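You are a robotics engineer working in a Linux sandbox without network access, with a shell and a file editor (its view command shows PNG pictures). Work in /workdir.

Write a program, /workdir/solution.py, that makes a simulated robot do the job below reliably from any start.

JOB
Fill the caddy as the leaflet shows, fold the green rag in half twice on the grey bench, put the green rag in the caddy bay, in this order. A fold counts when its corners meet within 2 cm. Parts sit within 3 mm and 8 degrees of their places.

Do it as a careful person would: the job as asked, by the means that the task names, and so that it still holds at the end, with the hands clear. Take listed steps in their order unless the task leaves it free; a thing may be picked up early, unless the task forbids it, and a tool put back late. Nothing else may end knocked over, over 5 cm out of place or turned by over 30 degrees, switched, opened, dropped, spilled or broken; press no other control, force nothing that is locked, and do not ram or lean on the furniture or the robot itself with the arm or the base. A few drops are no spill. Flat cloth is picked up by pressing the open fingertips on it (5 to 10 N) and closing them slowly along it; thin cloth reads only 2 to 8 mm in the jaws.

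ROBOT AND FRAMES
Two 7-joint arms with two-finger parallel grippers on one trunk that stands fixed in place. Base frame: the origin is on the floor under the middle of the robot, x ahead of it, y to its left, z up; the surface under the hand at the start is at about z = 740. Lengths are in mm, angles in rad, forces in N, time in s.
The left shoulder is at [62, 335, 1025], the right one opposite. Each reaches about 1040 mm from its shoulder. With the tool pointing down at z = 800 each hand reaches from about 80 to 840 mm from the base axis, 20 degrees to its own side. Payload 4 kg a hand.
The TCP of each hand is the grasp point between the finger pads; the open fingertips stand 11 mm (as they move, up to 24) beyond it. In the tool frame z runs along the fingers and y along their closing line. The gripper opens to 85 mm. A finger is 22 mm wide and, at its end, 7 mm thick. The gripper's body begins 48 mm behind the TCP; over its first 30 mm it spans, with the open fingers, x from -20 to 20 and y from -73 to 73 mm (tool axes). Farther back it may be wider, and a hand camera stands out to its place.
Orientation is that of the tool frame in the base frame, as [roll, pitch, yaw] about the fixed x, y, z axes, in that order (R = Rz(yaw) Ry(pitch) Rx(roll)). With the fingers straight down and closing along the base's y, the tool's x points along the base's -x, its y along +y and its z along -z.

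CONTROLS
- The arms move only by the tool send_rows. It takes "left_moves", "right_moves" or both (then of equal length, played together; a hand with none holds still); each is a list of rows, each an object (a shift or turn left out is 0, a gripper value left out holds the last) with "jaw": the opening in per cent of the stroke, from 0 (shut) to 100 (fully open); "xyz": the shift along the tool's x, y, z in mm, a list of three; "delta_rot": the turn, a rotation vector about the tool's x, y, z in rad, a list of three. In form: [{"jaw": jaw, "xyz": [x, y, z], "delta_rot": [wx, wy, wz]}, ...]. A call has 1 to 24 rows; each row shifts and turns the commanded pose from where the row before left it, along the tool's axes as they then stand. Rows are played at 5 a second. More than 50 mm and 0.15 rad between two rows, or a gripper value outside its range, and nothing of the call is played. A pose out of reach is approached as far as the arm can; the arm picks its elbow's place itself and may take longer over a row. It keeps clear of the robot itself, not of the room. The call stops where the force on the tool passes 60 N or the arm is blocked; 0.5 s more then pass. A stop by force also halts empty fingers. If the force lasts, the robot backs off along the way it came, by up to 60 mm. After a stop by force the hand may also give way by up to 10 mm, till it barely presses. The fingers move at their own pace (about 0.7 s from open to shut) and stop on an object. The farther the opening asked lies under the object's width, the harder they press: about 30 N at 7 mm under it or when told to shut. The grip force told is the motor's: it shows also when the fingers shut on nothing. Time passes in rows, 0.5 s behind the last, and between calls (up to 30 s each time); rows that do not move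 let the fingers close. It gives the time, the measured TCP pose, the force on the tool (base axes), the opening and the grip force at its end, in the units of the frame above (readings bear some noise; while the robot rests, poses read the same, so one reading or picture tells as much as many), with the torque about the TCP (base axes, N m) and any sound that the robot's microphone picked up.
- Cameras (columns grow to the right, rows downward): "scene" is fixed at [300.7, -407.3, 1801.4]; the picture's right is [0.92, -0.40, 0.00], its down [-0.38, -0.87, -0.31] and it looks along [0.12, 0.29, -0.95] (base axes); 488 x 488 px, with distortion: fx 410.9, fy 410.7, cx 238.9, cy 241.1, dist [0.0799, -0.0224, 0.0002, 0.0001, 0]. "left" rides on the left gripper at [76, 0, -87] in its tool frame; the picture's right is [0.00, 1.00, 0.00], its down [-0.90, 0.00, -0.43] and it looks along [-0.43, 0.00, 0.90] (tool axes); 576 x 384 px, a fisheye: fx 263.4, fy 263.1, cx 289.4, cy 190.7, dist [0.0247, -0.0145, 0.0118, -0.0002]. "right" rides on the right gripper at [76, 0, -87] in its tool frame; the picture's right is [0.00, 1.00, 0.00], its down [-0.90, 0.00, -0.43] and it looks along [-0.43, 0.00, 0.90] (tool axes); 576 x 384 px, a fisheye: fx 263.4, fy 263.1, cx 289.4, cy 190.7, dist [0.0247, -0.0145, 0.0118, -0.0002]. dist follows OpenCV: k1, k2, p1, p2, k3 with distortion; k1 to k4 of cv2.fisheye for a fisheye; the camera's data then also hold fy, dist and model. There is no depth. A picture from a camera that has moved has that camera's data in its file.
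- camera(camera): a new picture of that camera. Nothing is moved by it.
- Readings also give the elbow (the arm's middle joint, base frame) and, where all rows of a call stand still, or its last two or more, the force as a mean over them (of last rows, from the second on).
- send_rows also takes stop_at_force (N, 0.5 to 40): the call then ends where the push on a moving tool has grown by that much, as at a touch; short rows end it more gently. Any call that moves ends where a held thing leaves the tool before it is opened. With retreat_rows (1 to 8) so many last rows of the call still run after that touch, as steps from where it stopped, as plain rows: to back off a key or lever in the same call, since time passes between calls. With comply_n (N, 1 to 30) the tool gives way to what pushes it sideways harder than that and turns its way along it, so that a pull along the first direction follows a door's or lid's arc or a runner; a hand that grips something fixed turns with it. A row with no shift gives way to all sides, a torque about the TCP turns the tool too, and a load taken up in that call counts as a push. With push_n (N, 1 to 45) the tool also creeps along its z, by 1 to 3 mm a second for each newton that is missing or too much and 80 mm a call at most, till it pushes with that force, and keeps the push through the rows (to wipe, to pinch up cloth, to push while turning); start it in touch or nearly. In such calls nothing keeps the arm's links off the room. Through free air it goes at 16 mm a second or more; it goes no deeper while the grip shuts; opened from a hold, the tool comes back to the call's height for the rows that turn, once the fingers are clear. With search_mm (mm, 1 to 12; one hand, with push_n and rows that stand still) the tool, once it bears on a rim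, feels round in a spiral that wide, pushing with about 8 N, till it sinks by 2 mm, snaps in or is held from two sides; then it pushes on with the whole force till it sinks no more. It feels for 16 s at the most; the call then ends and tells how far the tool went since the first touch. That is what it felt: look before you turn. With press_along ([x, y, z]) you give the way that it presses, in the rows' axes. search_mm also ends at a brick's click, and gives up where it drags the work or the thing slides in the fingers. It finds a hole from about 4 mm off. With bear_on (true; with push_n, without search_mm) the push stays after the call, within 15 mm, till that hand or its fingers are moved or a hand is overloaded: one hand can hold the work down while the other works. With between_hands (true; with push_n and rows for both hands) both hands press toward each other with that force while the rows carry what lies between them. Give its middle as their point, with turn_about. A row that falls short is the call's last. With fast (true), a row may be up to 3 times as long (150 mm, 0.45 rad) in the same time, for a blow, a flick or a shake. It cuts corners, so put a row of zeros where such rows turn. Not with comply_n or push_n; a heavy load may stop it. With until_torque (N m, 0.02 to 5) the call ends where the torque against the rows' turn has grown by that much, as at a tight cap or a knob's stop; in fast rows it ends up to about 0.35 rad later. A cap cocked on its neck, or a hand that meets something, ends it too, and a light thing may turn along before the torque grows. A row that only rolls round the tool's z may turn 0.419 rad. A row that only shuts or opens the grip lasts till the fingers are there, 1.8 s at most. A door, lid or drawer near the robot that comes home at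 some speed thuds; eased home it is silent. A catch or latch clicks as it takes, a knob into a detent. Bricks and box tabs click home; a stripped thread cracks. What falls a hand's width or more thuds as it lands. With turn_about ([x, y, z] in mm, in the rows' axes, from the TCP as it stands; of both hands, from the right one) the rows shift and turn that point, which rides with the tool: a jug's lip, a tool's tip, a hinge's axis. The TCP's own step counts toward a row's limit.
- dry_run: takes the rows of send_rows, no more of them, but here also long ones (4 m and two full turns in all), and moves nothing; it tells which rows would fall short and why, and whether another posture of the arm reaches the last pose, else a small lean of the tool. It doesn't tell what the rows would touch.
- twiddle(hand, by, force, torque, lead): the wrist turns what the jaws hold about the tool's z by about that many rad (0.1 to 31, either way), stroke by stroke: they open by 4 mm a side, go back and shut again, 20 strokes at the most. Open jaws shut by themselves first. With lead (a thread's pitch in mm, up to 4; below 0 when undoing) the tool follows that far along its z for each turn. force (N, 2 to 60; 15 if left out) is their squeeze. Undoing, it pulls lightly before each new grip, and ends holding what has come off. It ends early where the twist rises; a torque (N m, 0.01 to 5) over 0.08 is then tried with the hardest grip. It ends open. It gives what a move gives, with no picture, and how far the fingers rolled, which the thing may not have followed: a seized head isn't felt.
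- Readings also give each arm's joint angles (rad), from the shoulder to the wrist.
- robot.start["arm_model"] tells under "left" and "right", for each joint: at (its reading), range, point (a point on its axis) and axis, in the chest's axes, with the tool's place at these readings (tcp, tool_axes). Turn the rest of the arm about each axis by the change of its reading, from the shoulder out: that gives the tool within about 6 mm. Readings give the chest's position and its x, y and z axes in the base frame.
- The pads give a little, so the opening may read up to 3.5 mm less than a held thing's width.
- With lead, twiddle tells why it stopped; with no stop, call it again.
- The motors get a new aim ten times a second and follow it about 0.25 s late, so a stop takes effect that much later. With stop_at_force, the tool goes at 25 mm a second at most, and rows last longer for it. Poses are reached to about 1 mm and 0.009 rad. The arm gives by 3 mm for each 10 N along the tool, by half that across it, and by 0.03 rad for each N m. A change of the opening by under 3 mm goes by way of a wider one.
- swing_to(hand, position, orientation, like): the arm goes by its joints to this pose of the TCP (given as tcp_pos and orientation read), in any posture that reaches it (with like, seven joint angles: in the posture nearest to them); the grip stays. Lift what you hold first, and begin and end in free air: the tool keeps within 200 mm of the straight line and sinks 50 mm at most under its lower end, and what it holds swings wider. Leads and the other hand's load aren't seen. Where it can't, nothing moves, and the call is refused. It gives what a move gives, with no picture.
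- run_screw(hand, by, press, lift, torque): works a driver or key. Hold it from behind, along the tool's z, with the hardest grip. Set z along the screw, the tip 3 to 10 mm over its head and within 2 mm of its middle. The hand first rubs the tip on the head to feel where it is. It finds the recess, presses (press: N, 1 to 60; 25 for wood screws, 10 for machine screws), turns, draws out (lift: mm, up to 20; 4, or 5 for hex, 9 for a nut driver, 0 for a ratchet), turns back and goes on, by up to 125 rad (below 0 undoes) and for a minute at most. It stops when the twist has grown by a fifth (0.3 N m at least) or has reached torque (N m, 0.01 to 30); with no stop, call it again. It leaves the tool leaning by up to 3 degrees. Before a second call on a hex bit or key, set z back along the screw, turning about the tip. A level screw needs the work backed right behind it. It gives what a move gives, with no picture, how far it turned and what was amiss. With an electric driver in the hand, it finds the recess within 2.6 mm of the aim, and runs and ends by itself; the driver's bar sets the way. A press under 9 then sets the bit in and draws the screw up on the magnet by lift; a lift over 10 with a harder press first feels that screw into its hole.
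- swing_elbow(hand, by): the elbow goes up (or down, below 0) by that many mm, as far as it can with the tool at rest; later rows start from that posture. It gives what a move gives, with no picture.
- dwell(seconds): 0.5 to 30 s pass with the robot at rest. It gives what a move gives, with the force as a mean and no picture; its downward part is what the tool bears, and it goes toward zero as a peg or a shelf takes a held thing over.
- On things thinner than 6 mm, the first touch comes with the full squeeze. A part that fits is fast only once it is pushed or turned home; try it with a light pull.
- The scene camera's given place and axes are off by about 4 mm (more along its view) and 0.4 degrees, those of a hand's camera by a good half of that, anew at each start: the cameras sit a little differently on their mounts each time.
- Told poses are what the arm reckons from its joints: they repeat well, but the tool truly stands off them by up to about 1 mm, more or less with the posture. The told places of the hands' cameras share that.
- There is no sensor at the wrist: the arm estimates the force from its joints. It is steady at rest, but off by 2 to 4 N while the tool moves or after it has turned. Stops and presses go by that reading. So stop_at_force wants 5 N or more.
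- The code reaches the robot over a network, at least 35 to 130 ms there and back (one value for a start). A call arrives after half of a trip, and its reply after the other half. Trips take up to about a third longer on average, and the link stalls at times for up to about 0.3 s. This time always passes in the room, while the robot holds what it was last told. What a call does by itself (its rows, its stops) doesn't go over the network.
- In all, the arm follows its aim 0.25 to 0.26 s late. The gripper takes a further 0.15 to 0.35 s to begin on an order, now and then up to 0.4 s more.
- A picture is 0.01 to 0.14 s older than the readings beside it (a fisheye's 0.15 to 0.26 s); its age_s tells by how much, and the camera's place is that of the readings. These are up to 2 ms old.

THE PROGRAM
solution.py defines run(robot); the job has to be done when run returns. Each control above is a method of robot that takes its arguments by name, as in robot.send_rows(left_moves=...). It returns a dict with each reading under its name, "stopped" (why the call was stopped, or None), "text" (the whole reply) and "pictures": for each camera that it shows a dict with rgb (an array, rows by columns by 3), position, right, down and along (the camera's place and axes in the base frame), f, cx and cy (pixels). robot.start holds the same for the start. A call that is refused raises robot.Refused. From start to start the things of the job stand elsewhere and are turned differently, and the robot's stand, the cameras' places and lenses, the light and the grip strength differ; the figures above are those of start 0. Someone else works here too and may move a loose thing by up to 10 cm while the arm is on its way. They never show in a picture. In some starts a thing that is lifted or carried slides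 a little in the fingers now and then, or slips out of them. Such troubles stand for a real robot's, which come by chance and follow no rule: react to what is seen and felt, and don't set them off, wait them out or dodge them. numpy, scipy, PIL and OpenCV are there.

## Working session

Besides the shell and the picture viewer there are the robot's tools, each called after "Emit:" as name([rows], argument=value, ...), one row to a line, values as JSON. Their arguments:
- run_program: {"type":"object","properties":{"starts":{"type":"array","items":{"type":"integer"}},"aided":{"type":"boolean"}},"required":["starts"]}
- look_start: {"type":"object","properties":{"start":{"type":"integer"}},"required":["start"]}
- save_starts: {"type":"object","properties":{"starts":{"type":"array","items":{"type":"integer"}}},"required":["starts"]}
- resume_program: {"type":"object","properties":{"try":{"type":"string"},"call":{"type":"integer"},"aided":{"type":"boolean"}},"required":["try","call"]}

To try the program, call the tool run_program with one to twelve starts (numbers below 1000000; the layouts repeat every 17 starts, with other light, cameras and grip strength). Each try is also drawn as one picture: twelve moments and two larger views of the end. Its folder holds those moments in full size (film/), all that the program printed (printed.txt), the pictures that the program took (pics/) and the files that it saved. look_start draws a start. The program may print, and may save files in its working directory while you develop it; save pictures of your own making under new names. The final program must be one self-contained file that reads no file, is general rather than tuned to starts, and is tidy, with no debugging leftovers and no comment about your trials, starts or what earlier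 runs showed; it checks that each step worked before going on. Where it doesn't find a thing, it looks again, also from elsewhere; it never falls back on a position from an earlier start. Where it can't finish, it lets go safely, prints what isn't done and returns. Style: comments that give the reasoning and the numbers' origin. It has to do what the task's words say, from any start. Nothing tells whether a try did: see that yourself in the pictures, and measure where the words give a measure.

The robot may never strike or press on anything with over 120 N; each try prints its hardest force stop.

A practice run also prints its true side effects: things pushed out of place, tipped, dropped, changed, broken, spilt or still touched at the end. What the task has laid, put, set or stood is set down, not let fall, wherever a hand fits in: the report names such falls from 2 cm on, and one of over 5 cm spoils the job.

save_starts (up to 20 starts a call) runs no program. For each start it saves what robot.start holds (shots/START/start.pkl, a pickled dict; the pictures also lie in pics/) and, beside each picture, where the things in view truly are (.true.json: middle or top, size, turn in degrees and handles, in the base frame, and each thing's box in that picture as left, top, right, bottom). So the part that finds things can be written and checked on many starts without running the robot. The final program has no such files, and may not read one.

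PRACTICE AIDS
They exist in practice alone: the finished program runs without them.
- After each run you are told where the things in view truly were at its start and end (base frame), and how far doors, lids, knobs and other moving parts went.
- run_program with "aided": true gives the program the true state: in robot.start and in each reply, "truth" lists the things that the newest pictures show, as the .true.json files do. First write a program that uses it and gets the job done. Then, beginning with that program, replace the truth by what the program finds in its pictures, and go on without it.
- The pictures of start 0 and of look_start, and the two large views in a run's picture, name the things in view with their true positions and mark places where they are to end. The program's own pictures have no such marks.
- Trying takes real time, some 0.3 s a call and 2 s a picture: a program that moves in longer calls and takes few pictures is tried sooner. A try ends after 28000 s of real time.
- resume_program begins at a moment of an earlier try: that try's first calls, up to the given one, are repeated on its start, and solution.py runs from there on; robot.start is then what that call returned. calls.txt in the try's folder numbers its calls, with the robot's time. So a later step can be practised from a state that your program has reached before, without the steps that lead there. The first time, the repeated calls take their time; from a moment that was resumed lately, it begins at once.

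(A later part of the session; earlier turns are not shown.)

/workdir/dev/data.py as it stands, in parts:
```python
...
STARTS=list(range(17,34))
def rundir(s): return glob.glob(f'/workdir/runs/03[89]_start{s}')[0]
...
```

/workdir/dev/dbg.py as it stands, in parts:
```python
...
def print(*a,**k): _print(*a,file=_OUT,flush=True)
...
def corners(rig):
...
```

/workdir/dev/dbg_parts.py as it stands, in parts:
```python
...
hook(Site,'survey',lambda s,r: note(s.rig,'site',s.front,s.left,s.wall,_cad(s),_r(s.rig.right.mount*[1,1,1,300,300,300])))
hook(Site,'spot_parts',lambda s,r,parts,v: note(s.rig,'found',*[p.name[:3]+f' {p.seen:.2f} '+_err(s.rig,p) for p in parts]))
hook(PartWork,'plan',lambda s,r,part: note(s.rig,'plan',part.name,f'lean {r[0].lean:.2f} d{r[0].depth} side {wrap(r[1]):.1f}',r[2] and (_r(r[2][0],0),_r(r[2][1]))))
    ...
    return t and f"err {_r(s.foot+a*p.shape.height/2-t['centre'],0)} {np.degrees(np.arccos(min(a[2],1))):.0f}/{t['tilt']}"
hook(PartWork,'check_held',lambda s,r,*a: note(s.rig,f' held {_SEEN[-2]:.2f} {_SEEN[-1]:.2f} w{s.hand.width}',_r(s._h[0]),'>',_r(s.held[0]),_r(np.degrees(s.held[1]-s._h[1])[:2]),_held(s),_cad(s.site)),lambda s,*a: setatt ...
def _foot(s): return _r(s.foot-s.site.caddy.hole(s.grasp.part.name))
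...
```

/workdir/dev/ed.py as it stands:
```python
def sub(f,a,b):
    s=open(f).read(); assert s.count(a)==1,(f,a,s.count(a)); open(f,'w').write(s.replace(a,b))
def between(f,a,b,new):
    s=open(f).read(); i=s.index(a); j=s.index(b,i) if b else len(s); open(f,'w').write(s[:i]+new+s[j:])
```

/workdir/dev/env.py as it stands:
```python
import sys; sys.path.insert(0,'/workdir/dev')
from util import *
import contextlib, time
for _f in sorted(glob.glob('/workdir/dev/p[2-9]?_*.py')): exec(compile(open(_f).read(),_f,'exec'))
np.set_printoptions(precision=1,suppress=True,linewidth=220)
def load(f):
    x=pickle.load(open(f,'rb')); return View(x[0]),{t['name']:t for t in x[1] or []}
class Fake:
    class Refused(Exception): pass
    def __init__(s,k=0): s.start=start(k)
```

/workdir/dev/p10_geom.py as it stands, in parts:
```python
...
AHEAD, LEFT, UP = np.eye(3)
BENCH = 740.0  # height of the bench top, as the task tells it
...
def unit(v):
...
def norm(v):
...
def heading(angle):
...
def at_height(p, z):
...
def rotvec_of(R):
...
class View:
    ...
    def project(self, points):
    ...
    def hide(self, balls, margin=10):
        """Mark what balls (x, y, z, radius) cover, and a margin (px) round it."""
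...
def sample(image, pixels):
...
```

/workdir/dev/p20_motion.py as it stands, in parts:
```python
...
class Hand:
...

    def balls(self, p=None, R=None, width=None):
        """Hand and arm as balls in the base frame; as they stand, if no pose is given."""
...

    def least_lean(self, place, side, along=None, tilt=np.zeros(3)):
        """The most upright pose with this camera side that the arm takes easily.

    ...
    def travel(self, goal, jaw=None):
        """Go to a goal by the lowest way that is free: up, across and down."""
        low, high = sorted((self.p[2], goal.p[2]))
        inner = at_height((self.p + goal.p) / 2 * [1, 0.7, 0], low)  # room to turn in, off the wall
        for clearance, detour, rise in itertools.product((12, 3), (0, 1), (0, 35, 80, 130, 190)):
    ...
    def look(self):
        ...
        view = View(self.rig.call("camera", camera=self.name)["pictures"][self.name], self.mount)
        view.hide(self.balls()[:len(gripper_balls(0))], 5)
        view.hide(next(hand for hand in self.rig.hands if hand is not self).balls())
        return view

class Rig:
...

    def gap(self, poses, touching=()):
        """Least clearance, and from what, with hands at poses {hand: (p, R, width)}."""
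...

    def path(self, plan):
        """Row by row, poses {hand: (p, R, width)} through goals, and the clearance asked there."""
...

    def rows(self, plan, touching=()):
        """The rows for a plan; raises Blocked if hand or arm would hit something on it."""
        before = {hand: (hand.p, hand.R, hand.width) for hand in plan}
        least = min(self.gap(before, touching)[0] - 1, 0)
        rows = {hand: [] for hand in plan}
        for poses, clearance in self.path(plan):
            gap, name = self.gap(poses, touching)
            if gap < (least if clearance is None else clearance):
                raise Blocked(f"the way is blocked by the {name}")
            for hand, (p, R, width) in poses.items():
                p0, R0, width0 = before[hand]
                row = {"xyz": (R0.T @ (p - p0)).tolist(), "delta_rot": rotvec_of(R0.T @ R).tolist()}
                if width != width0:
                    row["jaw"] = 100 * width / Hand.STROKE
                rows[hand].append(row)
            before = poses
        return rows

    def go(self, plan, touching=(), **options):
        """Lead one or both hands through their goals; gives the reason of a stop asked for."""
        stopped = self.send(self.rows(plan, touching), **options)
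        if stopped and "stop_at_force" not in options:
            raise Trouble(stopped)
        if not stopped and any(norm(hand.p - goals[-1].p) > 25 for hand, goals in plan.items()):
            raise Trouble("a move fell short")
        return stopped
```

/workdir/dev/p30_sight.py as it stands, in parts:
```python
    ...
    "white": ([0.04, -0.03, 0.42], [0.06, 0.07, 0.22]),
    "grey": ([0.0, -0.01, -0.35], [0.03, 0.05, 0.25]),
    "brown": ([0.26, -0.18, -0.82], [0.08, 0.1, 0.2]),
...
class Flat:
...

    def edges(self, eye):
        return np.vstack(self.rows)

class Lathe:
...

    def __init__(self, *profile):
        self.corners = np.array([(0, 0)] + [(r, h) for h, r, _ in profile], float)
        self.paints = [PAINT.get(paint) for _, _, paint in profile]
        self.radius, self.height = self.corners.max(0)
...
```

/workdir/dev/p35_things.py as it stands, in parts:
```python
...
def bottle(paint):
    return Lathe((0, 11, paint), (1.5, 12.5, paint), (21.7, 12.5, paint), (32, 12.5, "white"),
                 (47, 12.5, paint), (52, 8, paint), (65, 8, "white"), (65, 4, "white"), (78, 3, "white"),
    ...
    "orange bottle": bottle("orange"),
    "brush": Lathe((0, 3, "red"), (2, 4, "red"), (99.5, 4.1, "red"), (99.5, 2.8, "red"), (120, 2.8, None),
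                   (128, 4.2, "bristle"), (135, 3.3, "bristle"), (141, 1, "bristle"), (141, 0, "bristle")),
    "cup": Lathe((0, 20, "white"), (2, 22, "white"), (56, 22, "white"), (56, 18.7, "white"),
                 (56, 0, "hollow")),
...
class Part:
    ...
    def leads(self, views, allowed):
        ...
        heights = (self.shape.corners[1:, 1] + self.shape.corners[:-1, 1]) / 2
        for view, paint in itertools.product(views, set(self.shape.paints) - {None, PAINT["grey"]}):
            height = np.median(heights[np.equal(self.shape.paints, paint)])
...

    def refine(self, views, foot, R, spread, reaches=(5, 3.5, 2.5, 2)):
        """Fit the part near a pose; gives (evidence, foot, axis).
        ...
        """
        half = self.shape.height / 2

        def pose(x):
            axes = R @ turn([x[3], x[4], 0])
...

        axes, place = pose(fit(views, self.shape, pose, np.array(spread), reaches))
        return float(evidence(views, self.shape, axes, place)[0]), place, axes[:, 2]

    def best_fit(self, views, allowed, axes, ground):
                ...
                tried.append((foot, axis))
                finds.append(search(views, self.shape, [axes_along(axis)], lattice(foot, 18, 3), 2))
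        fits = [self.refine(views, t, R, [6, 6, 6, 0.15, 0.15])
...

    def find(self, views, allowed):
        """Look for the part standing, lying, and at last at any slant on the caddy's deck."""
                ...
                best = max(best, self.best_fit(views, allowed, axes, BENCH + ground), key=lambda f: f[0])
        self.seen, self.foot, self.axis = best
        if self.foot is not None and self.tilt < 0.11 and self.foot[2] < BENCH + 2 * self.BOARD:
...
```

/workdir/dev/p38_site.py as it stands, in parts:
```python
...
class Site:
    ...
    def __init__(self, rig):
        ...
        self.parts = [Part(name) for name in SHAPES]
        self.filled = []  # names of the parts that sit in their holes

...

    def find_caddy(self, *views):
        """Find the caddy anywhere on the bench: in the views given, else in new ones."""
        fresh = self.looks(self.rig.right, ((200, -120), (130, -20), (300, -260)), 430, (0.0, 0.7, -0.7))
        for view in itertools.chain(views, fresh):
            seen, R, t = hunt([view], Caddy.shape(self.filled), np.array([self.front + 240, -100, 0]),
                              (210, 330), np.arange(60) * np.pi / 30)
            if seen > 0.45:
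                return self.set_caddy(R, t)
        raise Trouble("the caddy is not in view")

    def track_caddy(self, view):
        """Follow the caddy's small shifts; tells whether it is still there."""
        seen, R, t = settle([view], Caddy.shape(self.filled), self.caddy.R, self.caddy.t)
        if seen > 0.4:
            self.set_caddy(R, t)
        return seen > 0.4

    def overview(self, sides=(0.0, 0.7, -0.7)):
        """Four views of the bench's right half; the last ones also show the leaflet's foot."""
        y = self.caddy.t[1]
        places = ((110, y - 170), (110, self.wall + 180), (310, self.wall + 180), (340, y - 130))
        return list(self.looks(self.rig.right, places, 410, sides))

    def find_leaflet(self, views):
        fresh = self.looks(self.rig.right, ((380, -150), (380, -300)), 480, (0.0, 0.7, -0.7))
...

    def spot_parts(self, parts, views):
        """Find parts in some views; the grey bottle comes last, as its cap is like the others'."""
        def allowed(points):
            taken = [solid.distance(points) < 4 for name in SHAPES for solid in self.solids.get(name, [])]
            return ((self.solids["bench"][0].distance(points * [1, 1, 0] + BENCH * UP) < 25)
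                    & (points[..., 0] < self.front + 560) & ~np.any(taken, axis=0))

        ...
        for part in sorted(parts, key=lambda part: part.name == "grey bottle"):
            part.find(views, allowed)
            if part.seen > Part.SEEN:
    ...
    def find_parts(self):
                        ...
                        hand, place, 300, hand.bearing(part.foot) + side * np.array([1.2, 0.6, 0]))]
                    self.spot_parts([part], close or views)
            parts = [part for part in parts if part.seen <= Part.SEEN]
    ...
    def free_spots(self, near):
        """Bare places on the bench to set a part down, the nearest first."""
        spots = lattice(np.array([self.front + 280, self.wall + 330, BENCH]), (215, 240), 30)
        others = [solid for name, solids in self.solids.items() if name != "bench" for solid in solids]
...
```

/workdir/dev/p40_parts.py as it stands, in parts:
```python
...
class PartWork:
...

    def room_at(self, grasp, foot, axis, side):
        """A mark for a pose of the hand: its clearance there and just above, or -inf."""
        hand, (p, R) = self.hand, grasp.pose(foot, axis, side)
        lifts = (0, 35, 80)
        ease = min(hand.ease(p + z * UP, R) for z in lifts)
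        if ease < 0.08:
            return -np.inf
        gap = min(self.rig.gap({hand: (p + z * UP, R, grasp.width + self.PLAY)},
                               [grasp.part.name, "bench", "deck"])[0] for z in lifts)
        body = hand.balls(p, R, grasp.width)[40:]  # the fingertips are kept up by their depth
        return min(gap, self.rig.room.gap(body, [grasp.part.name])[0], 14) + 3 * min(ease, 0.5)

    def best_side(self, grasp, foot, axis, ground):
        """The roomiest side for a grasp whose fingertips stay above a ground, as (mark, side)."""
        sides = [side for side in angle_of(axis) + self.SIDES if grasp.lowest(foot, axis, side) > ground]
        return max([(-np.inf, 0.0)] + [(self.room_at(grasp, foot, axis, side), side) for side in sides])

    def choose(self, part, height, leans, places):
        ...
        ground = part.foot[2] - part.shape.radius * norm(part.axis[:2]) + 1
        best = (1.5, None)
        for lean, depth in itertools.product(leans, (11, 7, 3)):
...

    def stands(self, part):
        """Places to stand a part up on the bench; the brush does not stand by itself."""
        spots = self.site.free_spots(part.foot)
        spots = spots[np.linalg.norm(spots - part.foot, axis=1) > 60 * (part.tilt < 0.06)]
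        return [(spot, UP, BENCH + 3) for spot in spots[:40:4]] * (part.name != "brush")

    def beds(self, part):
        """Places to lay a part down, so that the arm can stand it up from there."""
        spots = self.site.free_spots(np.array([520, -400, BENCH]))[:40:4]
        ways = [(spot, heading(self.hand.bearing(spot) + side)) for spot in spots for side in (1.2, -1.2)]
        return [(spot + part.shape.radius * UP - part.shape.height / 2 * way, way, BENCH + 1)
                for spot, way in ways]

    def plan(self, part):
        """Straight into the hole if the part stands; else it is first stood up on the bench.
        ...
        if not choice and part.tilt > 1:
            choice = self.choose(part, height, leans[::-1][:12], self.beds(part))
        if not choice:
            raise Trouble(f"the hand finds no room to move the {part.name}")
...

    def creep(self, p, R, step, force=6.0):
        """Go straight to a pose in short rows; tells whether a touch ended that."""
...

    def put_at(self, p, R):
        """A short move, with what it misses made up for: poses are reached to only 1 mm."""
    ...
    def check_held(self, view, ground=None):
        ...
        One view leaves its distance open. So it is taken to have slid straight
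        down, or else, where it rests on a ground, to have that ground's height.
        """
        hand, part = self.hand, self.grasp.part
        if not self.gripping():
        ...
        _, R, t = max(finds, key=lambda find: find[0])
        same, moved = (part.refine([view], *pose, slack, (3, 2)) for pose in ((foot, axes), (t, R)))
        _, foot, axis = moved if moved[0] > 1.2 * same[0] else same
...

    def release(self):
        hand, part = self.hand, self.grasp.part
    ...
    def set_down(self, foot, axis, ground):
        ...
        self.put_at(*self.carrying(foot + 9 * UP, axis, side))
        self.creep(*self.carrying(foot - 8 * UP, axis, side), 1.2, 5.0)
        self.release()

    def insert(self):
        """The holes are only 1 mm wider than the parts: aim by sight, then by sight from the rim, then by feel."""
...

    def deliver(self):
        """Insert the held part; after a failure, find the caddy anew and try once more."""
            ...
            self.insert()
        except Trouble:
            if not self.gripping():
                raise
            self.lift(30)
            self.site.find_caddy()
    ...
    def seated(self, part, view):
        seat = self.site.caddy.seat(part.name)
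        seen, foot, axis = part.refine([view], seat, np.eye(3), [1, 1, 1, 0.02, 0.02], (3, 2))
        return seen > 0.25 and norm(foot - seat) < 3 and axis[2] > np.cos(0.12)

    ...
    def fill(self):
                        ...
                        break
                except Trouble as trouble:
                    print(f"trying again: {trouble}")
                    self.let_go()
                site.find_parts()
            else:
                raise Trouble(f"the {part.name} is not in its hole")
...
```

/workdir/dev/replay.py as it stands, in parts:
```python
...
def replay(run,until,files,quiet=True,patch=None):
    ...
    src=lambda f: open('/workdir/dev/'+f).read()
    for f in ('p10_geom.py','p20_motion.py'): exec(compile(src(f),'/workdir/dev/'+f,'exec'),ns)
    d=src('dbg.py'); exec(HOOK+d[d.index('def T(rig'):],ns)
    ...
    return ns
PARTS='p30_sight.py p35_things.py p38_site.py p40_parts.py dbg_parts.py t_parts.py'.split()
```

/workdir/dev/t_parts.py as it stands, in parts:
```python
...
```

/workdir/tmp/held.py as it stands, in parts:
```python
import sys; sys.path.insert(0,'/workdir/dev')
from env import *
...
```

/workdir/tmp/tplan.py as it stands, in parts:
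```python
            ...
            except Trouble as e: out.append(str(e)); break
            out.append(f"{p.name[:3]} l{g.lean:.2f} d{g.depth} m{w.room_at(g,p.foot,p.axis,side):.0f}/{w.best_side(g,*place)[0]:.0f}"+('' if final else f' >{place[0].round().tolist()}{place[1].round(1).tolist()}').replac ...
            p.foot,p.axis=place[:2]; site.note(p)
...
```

View /workdir/tmp/a.png

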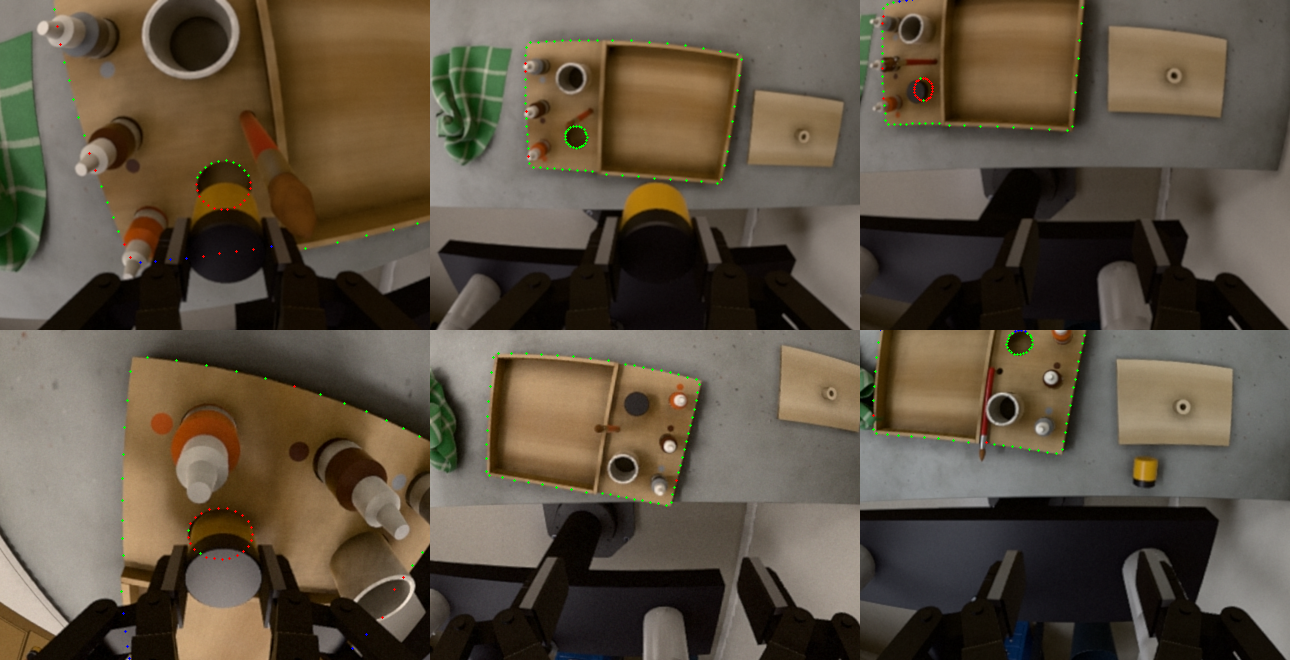

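```bash
cd /workdir/dev; python3 - <<'E'
exec(open('/workdir/dev/ed.py').read())
f='p20_motion.py'
between(f,'    def balls(self','    def least_lean','''    def balls(self, p, R, width, elbow=None, laden=True):
        """Hand, load and arm as balls in the base frame; the elbow is up unless it is given."""
        hand = np.vstack([gripper_balls(width)] + [self.load] * laden)
        hand[:, :3] = p + hand[:, :3] @ R.T
        wrist = p - self.WRIST * R[:, 2]
        elbow = self.elbow(wrist) if elbow is None else elbow
        return np.vstack([hand, np.linspace([*wrist, 46], [*elbow, 50], 8),
                          np.linspace([*elbow, 52], [*self.shoulder, 52], 9)])

    body = property(lambda self: self.balls(self.p, self.R, self.width, self.read("elbow")))

    def raise_elbow(self):
        """Move by move the elbow drifts sideways, in the end into the wall."""
        if norm(self.read("elbow") - self.elbow(self.p - self.WRIST * self.R[:, 2])) > 70:
            with contextlib.suppress(Trouble):
                self.rig.call("swing_elbow", hand=self.name, by=200)

''')
sub(f,'''        low, high = sorted((self.p[2], goal.p[2]))
''','''        self.raise_elbow()
        low, high = sorted((self.p[2], goal.p[2]))
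''')
sub(f,'''        view.hide(self.balls()[:len(gripper_balls(0))], 5)
        view.hide(next(hand for hand in self.rig.hands if hand is not self).balls())
''','''        view.hide(self.body[:len(gripper_balls(0))], 5)
        view.hide(next(hand for hand in self.rig.hands if hand is not self).body)
''')
between(f,'    def gap(self, poses','    def path(','''    def gap(self, moving, touching=()):
        """Least clearance, and from what, of the moving hands {hand: balls}."""
        a, b = (moving[hand] if hand in moving else hand.body for hand in self.hands)
        between = np.linalg.norm(a[:, None, :3] - b[:, :3], axis=2) - a[:, None, 3] - b[:, 3]
        return min((float(between.min()) - 10, "other arm"),
                   self.room.gap(np.vstack(list(moving.values())), touching))

''')
between(f,'    def rows(self','    def go(self, plan','''    def rows(self, plan, touching=()):
        """The rows for a plan; raises Blocked if hand or arm would hit something on it.

        The arm follows rows with the least turn of its joints, which foretells the elbow's way.
        """
        before = {hand: (hand.p, hand.R, hand.width) for hand in plan}
        joints = {hand: hand.q for hand in plan}
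        least = min(self.gap({hand: hand.body for hand in plan}, touching)[0] - 1, 0)
        rows = {hand: [] for hand in plan}
        for poses, clearance in self.path(plan):
            moving = {}
            for hand, (p, R, width) in poses.items():
                q = hand.arm.solve(p, R, joints[hand])
                if q is None and clearance is not None:
                    raise Blocked("the way is out of reach")
                joints[hand] = joints[hand] if q is None else q
                moving[hand] = hand.balls(p, R, width, hand.arm.forward(joints[hand])[2][3])
                p0, R0, width0 = before[hand]
                row = {"xyz": (R0.T @ (p - p0)).tolist(), "delta_rot": rotvec_of(R0.T @ R).tolist()}
                rows[hand].append(row if width == width0 else {**row, "jaw": 100 * width / Hand.STROKE})
            gap, name = self.gap(moving, touching)
            if gap < (least if clearance is None else clearance):
                raise Blocked(f"the way is blocked by the {name}")
            before = poses
        return rows

''')
f='p30_sight.py'
sub(f,'''    "grey": (''','''    "label": ([0.04, -0.03, 0.42], [0.06, 0.07, 0.22]),  # white too, but it has to show by itself
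    "grey": (''')
sub(f,'''    def __init__(self, *profile):
        self.corners''','''    def __init__(self, *profile):
        self.profile = profile
        self.corners''')
sub(f,'''    def edges(self, eye):
        """The circles''','''    def sunk(self):
        """What shows of the shape in a hole: those are 18 mm deep, and a little wider than it."""
        return Lathe((0, self.radius, None), (16, self.corners[2, 0], None), *self.profile[2:])

    def edges(self, eye):
        """The circles''')
f='p35_things.py'
sub(f,'(32, 12.5, "white")','(32, 12.5, "label")')
between(f,'    "brush": Lathe','    "cup": Lathe','''    "brush": Lathe((0, 3.5, "red"), (1.5, 4.4, "red"), (99.5, 4.4, "red"), (120, 4.2, None),
                   (128, 4.8, "bristle"), (135, 3.5, "bristle"), (141, 0.8, "bristle"), (141, 0, "bristle")),
''')
sub(f,'''    def refine(self, views, foot, R, spread, reaches=(5, 3.5, 2.5, 2)):''','''    def outline(self, axis):
        """What shows of the loose part: the brush is upright only in a socket."""
        return self.shape.sunk() if self.name == "brush" and axis[2] > 0.9 else self.shape

    def refine(self, views, foot, R, spread, reaches=(5, 3.5, 2.5, 2), shape=None):''')
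sub(f,'''        half = self.shape.height / 2

        def pose''','''        half, shape = self.shape.height / 2, shape or self.outline(R[:, 2])

        def pose''')
sub(f,'''pose(fit(views, self.shape, pose, np.array(spread), reaches))
        return float(evidence(views, self.shape, axes, place)[0])''','''pose(fit(views, shape, pose, np.array(spread), reaches))
        return float(evidence(views, shape, axes, place)[0])''')
sub(f,'search(views, self.shape, [axes_along(axis)]','search(views, self.outline(axis), [axes_along(axis)]')
sub(f,'''- {None, PAINT["grey"]})''','''- {None, PAINT["grey"], PAINT["label"]})''')
f='p38_site.py'
between(f,'    def find_caddy','    def overview','''    def find_caddy(self, *views):
        """Find the caddy anywhere on the bench: in the views given, else in new ones.

        The holes tell its ends apart. Once those are known, its outline will do.
        """
        shape, yaws = Caddy.shape(), np.arange(60) * np.pi / 30
        if self.caddy:
            shape, yaws = Caddy.shape(Caddy.HOLES), self.caddy.yaw + np.arange(-10, 11) * np.pi / 30
        fresh = self.looks(self.rig.right, ((200, -120), (130, -20), (300, -260)), 430, (0.0, 0.7, -0.7))
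        for view in itertools.chain(views, fresh):
            seen, R, t = hunt([view], shape, np.array([self.front + 240, -100, 0]), (210, 330), yaws)
            if seen > 0.55:
                return self.set_caddy(R, t)
        raise Trouble("the caddy is not in view")

    def track_caddy(self, view):
        """Follow the caddy's small shifts; tells whether it is still there."""
        _, R, t = settle([view], Caddy.shape(self.filled), self.caddy.R, self.caddy.t)
        there = evidence([view], Caddy.shape(Caddy.HOLES), R, t)[0] > 0.35
        if there:
            self.set_caddy(R, t)
        return there

''')
sub(f,'''        self.filled = []  # names''','''        self.caddy = None
        self.filled = []  # names''')
sub(f,'''    def spot_parts(self, parts, views):
        """Find parts in some views; the grey bottle comes last, as its cap is like the others'."""
        def allowed(points):
            taken = [solid.distance(points) < 4 for name in SHAPES for solid in self.solids.get(name, [])]
            return ((self.solids["bench"][0].distance(points * [1, 1, 0] + BENCH * UP) < 25)
''','''    def spot_parts(self, parts, views, near=None):
        """Find parts in some views; the grey bottle comes last, as its cap is like the others'."""
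        def allowed(points):
            taken = [solid.distance(points) < 4 for name in SHAPES for solid in self.solids.get(name, [])]
            return (((near or self.solids["bench"][0]).distance(points * [1, 1, 0] + BENCH * UP) < 25)
''')
sub(f,'self.spot_parts([part], close or views)','self.spot_parts([part], close or views, Rod(at_height(part.middle, BENCH), UP, 1, 55))')
sub(f,'''(215, 240), 30)''','''(215, 240), 24)''')
f='p40_parts.py'
between(f,'    def room_at','    def best_side','''    def room_at(self, grasp, foot, axis, side):
        """A mark for a pose of the hand: its clearance there and just above, or -inf."""
        hand, (p, R) = self.hand, grasp.pose(foot, axis, side)
        lifts = (0, 35, 80)
        ease = min(hand.ease(p + z * UP, R) for z in lifts)
        if ease < 0.08:
            return -np.inf
        balls = hand.balls(p, R, grasp.width + self.PLAY, laden=False)
        # Setting a part upright later swings what is far from the fingers.
        balls[:, 3] += 0.08 * np.clip(np.linalg.norm(balls[:, :3] - p, axis=1) - 100, 0, 200)
        gap = self.rig.room.gap(balls[40:], [grasp.part.name])[0]  # fingertips are kept up by their depth
        for z in lifts:
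            if gap > 1:
                gap = min(gap, self.rig.gap({hand: balls + [0, 0, z, 0]}, [grasp.part.name, "bench", "deck"])[0])
        return min(gap, 14) + 3 * min(ease, 0.5) if gap > 1 else -np.inf

''')
sub(f,'best = (1.5, None)','best = (0, None)')
between(f,'    def stands','    def plan','''    def stands(self, part):
        """Places to stand a part up on the bench; the brush does not stand by itself."""
        spots = self.site.free_spots(part.foot)
        spots = spots[np.linalg.norm(spots - part.foot, axis=1) > 60 * (part.tilt < 0.06)]
        return [(spot, UP, BENCH + 3) for spot in spots[::len(spots) // 20 + 1]] * (part.name != "brush")

    def beds(self, part):
        """Places to lay a part down, so that the arm can stand it up from there."""
        spots = self.site.free_spots(np.array([500, -400, BENCH]))[:60:6]
        ways = [(spot, heading(self.hand.bearing(spot) + side)) for spot in spots for side in (2.4, -2.4)]
        return [(spot + part.shape.radius * UP - part.shape.height / 2 * way, way, BENCH + 1)
                for spot, way in ways]

''')
sub(f,'''            choice = self.choose(part, height, leans[::-1][:12], self.beds(part))
''','''            leans = [way * (np.pi / 2 + off) for off in (0, 0.25, -0.25, 0.5, -0.5, 0.7) for way in (1, -1)]
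            choice = self.choose(part, height, leans, self.beds(part))
''')
between(f,'    def creep','    def put_at','''    def creep(self, p, R, step):
        """Go straight to a pose in short rows; tells whether a touch ended that.

        The force reading jumps where the joints change their way, so a touch has to repeat itself.
        """
        last = None
        for _ in range(5):
            if not self.hand.go(Goal(p, R, speed=5 * step), touching=list(self.site.solids), stop_at_force=6):
                return False
            if last is not None and norm(self.hand.p - last) < 1.5:
                break
            last, step = self.hand.p, min(step, 2)
        return True

''')
sub(f,'''        down, or else, where it rests on a ground, to have that ground's height.
''','''        down, or else, where it rests on a ground, to have that ground's height.
        Tells whether it has moved.
''')
between(f,'        same, moved = ','    def release','''        same, other = (part.refine([view], *pose, slack, (3, 2), part.shape) for pose in ((foot, axes), (t, R)))
        moved = other[0] > 1.25 * same[0] and norm(other[1] - same[1]) > 1
        _, foot, axis = other if moved else same
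        self.hold((foot - hand.p) @ hand.R, axis @ hand.R)
        return moved

''')
sub(f,'self.creep(*self.carrying(foot - 8 * UP, axis, side), 1.2, 5.0)','self.creep(*self.carrying(foot - 15 * UP, axis, side), 1.5)')
between(f,'    def insert','    def deliver','''    def gauge(self):
        """Touch the bay's floor with a part that has slid: there its foot's height is known."""
        bay = self.site.caddy.bay
        side = self.best_side(self.grasp, bay, UP, bay[2])[1]
        self.hand.travel(Goal(*self.carrying(bay + 30 * UP, UP, side)))
        if not self.creep(*self.carrying(bay - 25 * UP, UP, side), 2):
            raise Trouble(f"the {self.grasp.part.name} is not where it seems to be")
        self.check_held(self.hand.look(), bay[2])
        self.lift(10)

    def insert(self):
        """The holes are only 1 mm wider than the parts: aim by sight, again from the rim, then by feel."""
        hand, site, part = self.hand, self.site, self.grasp.part
        side = self.best_side(self.grasp, *self.slot(part))[1]
        deck, depth = BENCH + Caddy.DECK, Caddy.DECK - Caddy.FLOOR

        def over(height):
            return self.carrying(site.caddy.hole(part.name) + height * UP, UP, side)

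        def slid(ground=None):
            view = hand.look()
            if not site.track_caddy(view):
                raise Trouble("the caddy is not where it was")
            return self.check_held(view, ground)

        hand.travel(Goal(*over(30)))
        if slid():
            self.gauge()
            hand.travel(Goal(*over(30)))
            slid()
        for attempt in range(3):
            self.put_at(*over(4))
            self.creep(*over(-depth - 8), 1.5)
            if self.foot[2] > deck + 4:
                break
            if attempt and self.foot[2] > deck - depth / 2:
                self.rig.send({hand: [{}] * 3}, push_n=8, search_mm=3, press_along=(-UP @ hand.R).tolist())
            if self.foot[2] < deck - depth / 2:
                return self.release()
            slid(deck)
            self.lift(4)
        raise Trouble(f"the {part.name} does not go into its hole")

''')
sub(f,'''        except Trouble:
            if not self.gripping():
                raise
''','''        except Trouble as trouble:
            if not self.gripping():
                raise
            print(f"trying again: {trouble}")
''')
sub(f,'''        seen, foot, axis = part.refine([view], seat, np.eye(3), [1, 1, 1, 0.02, 0.02], (3, 2))
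        return seen > 0.25 and''','''        seen, foot, axis = part.refine([view], seat, np.eye(3), [1, 1, 1, 0.03, 0.03], (4, 2), part.shape.sunk())
        return seen > 0.35 and''')
sub('dbg_parts.py',"lambda s,r,parts,v: note","lambda s,r,parts,*a: note")
sub('dbg_parts.py',"f' held {_SEEN","f' held {r} {_SEEN")
E
cd ../tmp; export OMP_NUM_THREADS=1; cat > tp2.py <<'E'
import sys; sys.path.insert(0,'/workdir/dev')
from data import *
from state import *
for s in map(int,sys.argv[1:]):
    S,t=survey(s); rig,site,w=state(s); t0=time.time()
    for p in site.parts: p.foot=None
    site.spot_parts(site.parts,S['survey'])
    out=[f"{p.name[:3]} {p.seen:.2f} {norm(p.middle-t[TN[p.name]]['centre']):.0f}" for p in site.parts]
    g=site.parts[0]; true=g.foot,g.axis; site.solids['brush']=site.solids['brush']+[Rod(at_height(t[TN[g.name]]['centre'],730),UP,100,50)]; g.foot=None
    site.spot_parts([g],S['survey']); out.append(f'false {g.seen:.2f}'); site.solids['brush'].pop(); g.foot,g.axis=true; site.note(g)
    t1=time.time()
    for p in site.parts:
        for _ in range(4):
            try: g,side,place=w.plan(p)
            except Trouble as e: out.append(str(e)); break
            m=min(w.room_at(g,p.foot,p.axis,side),w.best_side(g,*(place or w.slot(p)))[0])
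            if place or m<7 or abs(g.lean)>.01: out.append(f"{p.name[:3]} l{g.lean:.2f} d{g.depth} m{m:.0f}"+(f' >{place[0].round().tolist()}{place[1].round(1).tolist()}'.replace(' ','') if place else ''))
            p.foot,p.axis=(place or w.slot(p))[:2]; site.note(p)
            if not place: break
    print(s,'|'.join(out),f'{t1-t0:.0f}s {time.time()-t1:.0f}s',flush=True)
E
python3 tp2.py 17 18 19 20 21 22 23 24 25 > o1.txt 2>&1 & python3 tp2.py 26 27 28 29 30 31 32 33 > o2.txt 2>&1; wait; cat o1.txt o2.txt
```

```text
17 gre 0.51 1|bro 0.70 0|ora 0.59 1|bru 0.78 1|cup 0.84 2|jar 0.77 1|false 0.37|cup l0.15 d11 m16>[470.0,-550.0,740.0][0.0,0.0,1.0] 21s 3s
18 gre 0.53 1|bro 0.73 0|ora 0.69 1|bru 0.76 1|cup 0.81 0|jar 0.67 1|false 0.30|bro l0.15 d7 m9 17s 2s
19 gre 0.49 1|bro 0.53 0|ora 0.68 1|bru 0.79 1|cup 0.69 1|jar 0.70 0|false 0.29 16s 2s
20 gre 0.46 0|bro 0.66 1|ora 0.65 1|bru 0.83 1|cup 0.66 0|jar 0.71 0|false 0.32|cup l0.15 d11 m14 13s 2s
21 gre 0.53 1|bro 0.81 1|ora 0.76 1|bru 0.77 1|cup 0.79 0|jar 0.79 1|false 0.29|gre l0.30 d11 m9|bro l0.30 d11 m11|jar l2.07 d11 m15>[503.0,-422.0,758.0][-0.6,0.8,0.0]|jar l-1.05 d3 m14>[562.0,-358.0,740.0][0.0,0.0,1.0] 18s 2s
22 gre 0.32 247|bro 0.71 1|ora 0.64 1|bru 0.81 1|cup 0.83 1|jar 0.85 1|false 0.32|the hand finds no room to move the grey bottle 20s 2s
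23 gre 0.62 1|bro 0.75 0|ora 0.67 1|bru 0.78 1|cup 0.79 0|jar 0.84 0|false 0.31 12s 2s
24 gre 0.48 1|bro 0.75 1|ora 0.69 1|bru 0.75 1|cup 0.66 1|jar 0.81 1|false 0.31|cup l0.15 d11 m14 12s 1s
25 gre 0.47 1|bro 0.74 1|ora 0.45 0|bru 0.82 1|cup 0.79 0|jar 0.83 1|false 0.31|cup l0.15 d11 m14>[448.0,-650.0,740.0][0.0,0.0,1.0] 13s 1s
26 gre 0.48 1|bro 0.48 0|ora 0.62 1|bru 0.78 1|cup 0.67 1|jar 0.80 1|false 0.33 16s 2s
27 gre 0.43 497|bro 0.65 0|ora 0.54 1|bru 0.79 1|cup 0.79 1|jar 0.76 1|false 0.43|gre l-0.00 d11 m15>[636.0,-270.0,740.0][0.0,0.0,1.0]|cup l0.15 d11 m16>[420.0,-750.0,740.0][0.0,0.0,1.0] 30s 3s
Traceback (most recent call last):
  File "/workdir/tmp/tp2.py", line 5, in <module>
    S,t=survey(s); rig,site,w=state(s); t0=time.time()
                              ~~~~~^^^
  File "/workdir/dev/state.py", line 10, in state
    t=tr['paint caddy leaflet']; R=turn(UP*np.radians(t['yaw']+90)); f=at_height(t['centre'],740)-R[:,0]*67; leaning=R@axes_along(LEAFLET_UP)
      ~~^^^^^^^^^^^^^^^^^^^^^^^
KeyError: 'paint caddy leaflet'
```

```bash
cd /workdir/tmp; export OMP_NUM_THREADS=1; python3 - <<'E'
import sys; sys.path.insert(0,'/workdir/dev')
from data import *
L=pickle.load(open('lay.pkl','rb'))
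for s in STARTS:
    t=pickle.load(open(rundir(s)+'/truth.pkl','rb'))
    for n in t:
        if n not in L[s%17]: L[s%17][n]=t[n]; print(s,n)
pickle.dump(L,open('lay.pkl','wb'))
E
cat > g1.py <<'E'
import sys; sys.path.insert(0,'/workdir/dev')
from data import *
from state import *
ims=[]
for s in (22,27,20):
    S,t=survey(s); V=S['survey']; p=Part('grey bottle'); foot=np.array(t[TN[p.name]]['centre'])-39*UP
    print(s,foot,p.refine(V,foot,np.eye(3),[6,6,6,.15,.15]))
    for v in V:
        pts,st,pa=trace(v,p.shape,np.eye(3),foot); c=contrast(v,foot+pts,1.6*st,pa)
        print('  ',[(list(PAINTS)[q],int((pa==q).sum()),round(float(np.nanmean(c[pa==q])),2)) for q in sorted(set(pa))], 'tone',[sample(v.tone,v.project(foot+[0,0,h]+unit(at_height(v.pos-foot,0))*r)).round(2).tolist() for h,r in((12,12),(27,12),(58,8))].__repr__().replace('0000','')[:0])
        q=v.project(foot+39*UP); im=cv2.getRectSubPix(v.rgb,(70,70),tuple(np.clip(q,0,[575,383]).tolist())); ims.append(cv2.resize(im,None,fx=3,fy=3,interpolation=cv2.INTER_CUBIC))
    rig,site,w=state(s); g=site.parts[0]; g.foot=None; site.spot_parts([g],V); print('  best',g.seen,g.foot,g.axis)
    v=min(V,key=lambda v:norm(v.pos-g.middle)); q=v.project(g.middle); im=cv2.getRectSubPix(v.rgb,(70,70),tuple(np.clip(q,0,[575,383]).tolist())); ims.append(cv2.resize(im,None,fx=3,fy=3,interpolation=cv2.INTER_CUBIC))
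save(grid(ims,5))
E
python3 g1.py 2>&1 | grep -v "Warn\|nanmean"
```

```text
21 rusty roadside barrier
27 rusty roadside barrier
28 paint caddy leaflet
28 rusty roadside barrier
29 rusty roadside barrier
31 paint caddy leaflet
31 rusty roadside barrier
33 rusty roadside barrier
22 [ 628. -422.  740.] (0.2541076253505318, array([ 627.6, -421.1,  739.3]), array([-0., -0.,  1.]))
   [('white', 8, nan), ('label', 2, nan), ('grey', 20, 0.06)] tone 
   [('white', 12, 0.62), ('label', 8, 0.34), ('grey', 24, 0.11)] tone 
   [('white', 12, 0.36), ('label', 6, 0.02), ('grey', 22, 0.27)] tone 
   [('white', 9, 0.98), ('grey', 20, 0.2)] tone 
  best 0.3228477850326366 [ 831.  -263.7  750.7] [ 0.3 -1.   0.1]
27 [ 296. -470.  740.] (0.3964855730105476, array([ 296.9, -470.9,  740.5]), array([-0.,  0.,  1.]))
   [('white', 6, 0.98), ('label', 2, 0.68), ('grey', 20, 0.3)] tone 
   [('white', 12, 0.51), ('label', 8, 0.21), ('grey', 24, 0.2)] tone 
   [('white', 7, nan), ('label', 8, nan), ('grey', 18, nan)] tone 
   [('white', 7, 0.87), ('label', 8, 0.7), ('grey', 18, 0.36)] tone 
  best 0.4312462523204079 [538.6  -8.3 769.4] [-0.1 -0.7  0.7]
20 [ 295. -559.  740.] (0.45976292710855826, array([ 295.7, -558.9,  741.6]), array([-0.,  0.,  1.]))
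   [('white', 12, 0.89), ('label', 8, 0.77), ('grey', 24, 0.32)] tone 
   [('white', 6, 1.0), ('label', 2, 0.5), ('grey', 20, 0.25)] tone 
   [('white', 7, 0.81), ('label', 8, 0.76), ('grey', 18, 0.28)] tone 
   [('white', 7, nan), ('label', 8, nan), ('grey', 18, nan)] tone 
  best 0.4572757202231402 [ 295.4 -558.9  740. ] [0. 0. 1.]
```

View /workdir/tmp/a.png

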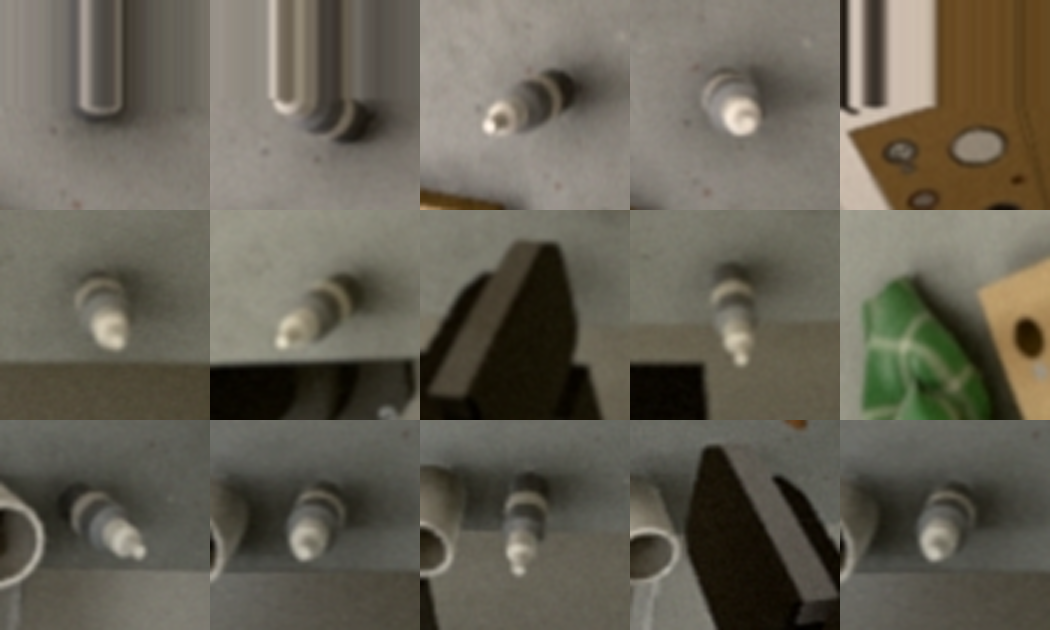

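```bash
cd /workdir/dev; python3 - <<'E'
exec(open('/workdir/dev/ed.py').read())
sub('p30_sight.py','''    "label": ([0.04, -0.03, 0.42], [0.06, 0.07, 0.22]),  # white too, but it has to show by itself
    "grey": ([0.0, -0.01, -0.35], [0.03, 0.05, 0.25]),''','''    "label": ([0.07, -0.06, 0.15], [0.07, 0.08, 0.24]),
    "grey": ([0.0, -0.01, -0.45], [0.035, 0.055, 0.22]),''')
f='p35_things.py'
between(f,'    def find(self, views','        self.seen, self.foot, self.axis = best','''    def find(self, views, allowed, caddy):
        """Look for the part standing, lying, and at last at any slant on the caddy."""
        def on_caddy(points):
            return allowed(points) & (np.abs((points - caddy.t) @ caddy.R)[..., :2] < [170, 110]).all(-1)

        lying = list(spokes(np.arange(14) * np.pi / 7))
        slanted = [unit(way + UP) for way in lying[::2]]
        best = (0.0, None, UP)
        if self.foot is not None and allowed(self.foot):
            best = self.refine(views, self.foot, axes_along(self.axis), [6, 6, 6, 0.15, 0.15])
        for where, axes, ground in ((allowed, [UP], 4), (allowed, lying, 4),
                                    (on_caddy, [UP] + slanted + lying, Caddy.DECK)):
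            # A lying jar or cup can pass for a slanted one, so only an upright find ends it early.
            if best[0] < self.SURE or (axes is lying and best[2][2] < 0.994):
                best = max(best, self.best_fit(views, where, axes, BENCH + ground), key=lambda f: f[0])
''')
f='p38_site.py'
sub(f,'''            taken = [solid.distance(points) < 4 for name in SHAPES for solid in self.solids.get(name, [])]
''','''            taken = [solid.distance(points) < 6 for name in (*SHAPES, "leaflet")
                     for solid in self.solids.get(name, [])]
''')
sub(f,'part.find(views, allowed)','part.find(views, allowed, self.caddy)')
E
cd ../tmp; export OMP_NUM_THREADS=1; python3 tp2.py 17 18 19 20 21 22 23 24 25 > o1.txt 2>&1 & python3 tp2.py 26 27 28 29 30 31 32 33 > o2.txt 2>&1; wait; cat o1.txt o2.txt | cut -c1-230
```

```text
17 gre 0.53 1|bro 0.74 0|ora 0.65 1|bru 0.78 1|cup 0.84 2|jar 0.77 1|false 0.31|cup l0.15 d11 m16>[470.0,-550.0,740.0][0.0,0.0,1.0] 13s 1s
18 gre 0.57 1|bro 0.78 0|ora 0.80 1|bru 0.76 1|cup 0.81 0|jar 0.67 1|false 0.26|bro l0.15 d7 m9 8s 1s
19 gre 0.53 1|bro 0.69 0|ora 0.80 1|bru 0.79 1|cup 0.69 1|jar 0.70 0|false 0.26 7s 1s
20 gre 0.54 0|bro 0.66 0|ora 0.65 1|bru 0.83 1|cup 0.66 0|jar 0.71 0|false 0.25|cup l0.15 d11 m14 8s 2s
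21 gre 0.54 1|bro 0.81 1|ora 0.77 1|bru 0.77 1|cup 0.79 0|jar 0.79 1|false 0.28|gre l0.30 d11 m8|bro l0.30 d11 m11|jar l2.07 d11 m15>[503.0,-422.0,758.0][-0.6,0.8,0.0]|jar l-1.05 d3 m14>[562.0,-358.0,740.0][0.0,0.0,1.0] 14s 2s
22 gre 0.41 1|bro 0.75 1|ora 0.78 1|bru 0.81 1|cup 0.83 1|jar 0.85 1|false 0.27 14s 2s
23 gre 0.58 1|bro 0.80 0|ora 0.73 1|bru 0.78 1|cup 0.79 0|jar 0.84 0|false 0.24 9s 2s
24 gre 0.52 0|bro 0.75 0|ora 0.72 1|bru 0.75 1|cup 0.66 1|jar 0.81 1|false 0.23|cup l0.15 d11 m14 8s 1s
25 gre 0.48 1|bro 0.75 1|ora 0.71 0|bru 0.82 1|cup 0.79 0|jar 0.83 1|false 0.27|cup l0.15 d11 m14>[448.0,-650.0,740.0][0.0,0.0,1.0] 13s 2s
26 gre 0.46 1|bro 0.60 0|ora 0.62 1|bru 0.78 1|cup 0.67 1|jar 0.80 1|false 0.28 8s 1s
27 gre 0.50 0|bro 0.65 0|ora 0.68 0|bru 0.79 1|cup 0.79 1|jar 0.76 1|false 0.30|gre l0.15 d11 m14|cup l0.15 d11 m16>[420.0,-750.0,740.0][0.0,0.0,1.0] 11s 2s
28 gre 0.55 1|bro 0.65 0|ora 0.56 1|bru 0.79 1|cup 0.82 1|jar 0.84 1|false 0.23 8s 2s
29 gre 0.49 1|bro 0.73 1|ora 0.81 1|bru 0.75 1|cup 0.80 1|jar 0.77 1|false 0.26|gre l-1.05 d7 m15>[614.0,-360.0,740.0][0.0,0.0,1.0]|jar l0.15 d7 m15 11s 2s
30 gre 0.55 1|bro 0.67 0|ora 0.78 0|bru 0.81 1|cup 0.81 1|jar 0.83 1|false 0.29|gre l0.45 d11 m14|ora l0.15 d11 m16 11s 2s
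31 gre 0.47 1|bro 0.71 1|ora 0.69 0|bru 0.73 1|cup 0.80 1|jar 0.79 0|false 0.25|bro l0.15 d11 m14 8s 1s
32 gre 0.59 1|bro 0.80 1|ora 0.74 0|bru 0.80 1|cup 0.67 1|jar 0.64 1|false 0.25 9s 1s
33 gre 0.56 0|bro 0.58 0|ora 0.77 1|bru 0.77 1|cup 0.81 1|jar 0.74 1|false 0.28 9s 2s
```

```bash
cd /workdir/dev; ./var.sh "[0]" p30_sight.py p35_things.py p38_site.py p40_parts.py dbg_parts.py t_parts.py; cat > ../tmp/brief.sh <<'E'
#!/bin/bash
# brief.sh run : the unusual lines of each start's log
for d in /workdir/runs/$1_start*; do echo "== $(basename $d)"; grep -v "check 0.[4-9][0-9] \[-\?[01],-\?[01],-\?[01]\]\|held False.*err \[-\?[01],-\?[01],-\?[0-2]\] [01]/[01]\|seated True 0.[4-9]\|creep True \[-\?[01]\.[0-9],-\?[01]\.[0-9],-1[6-9]\|plan.*None$" $d/out.txt | cut -c1-${2:-190}; done
E
chmod +x ../tmp/brief.sh
```

```text
(no output)
```

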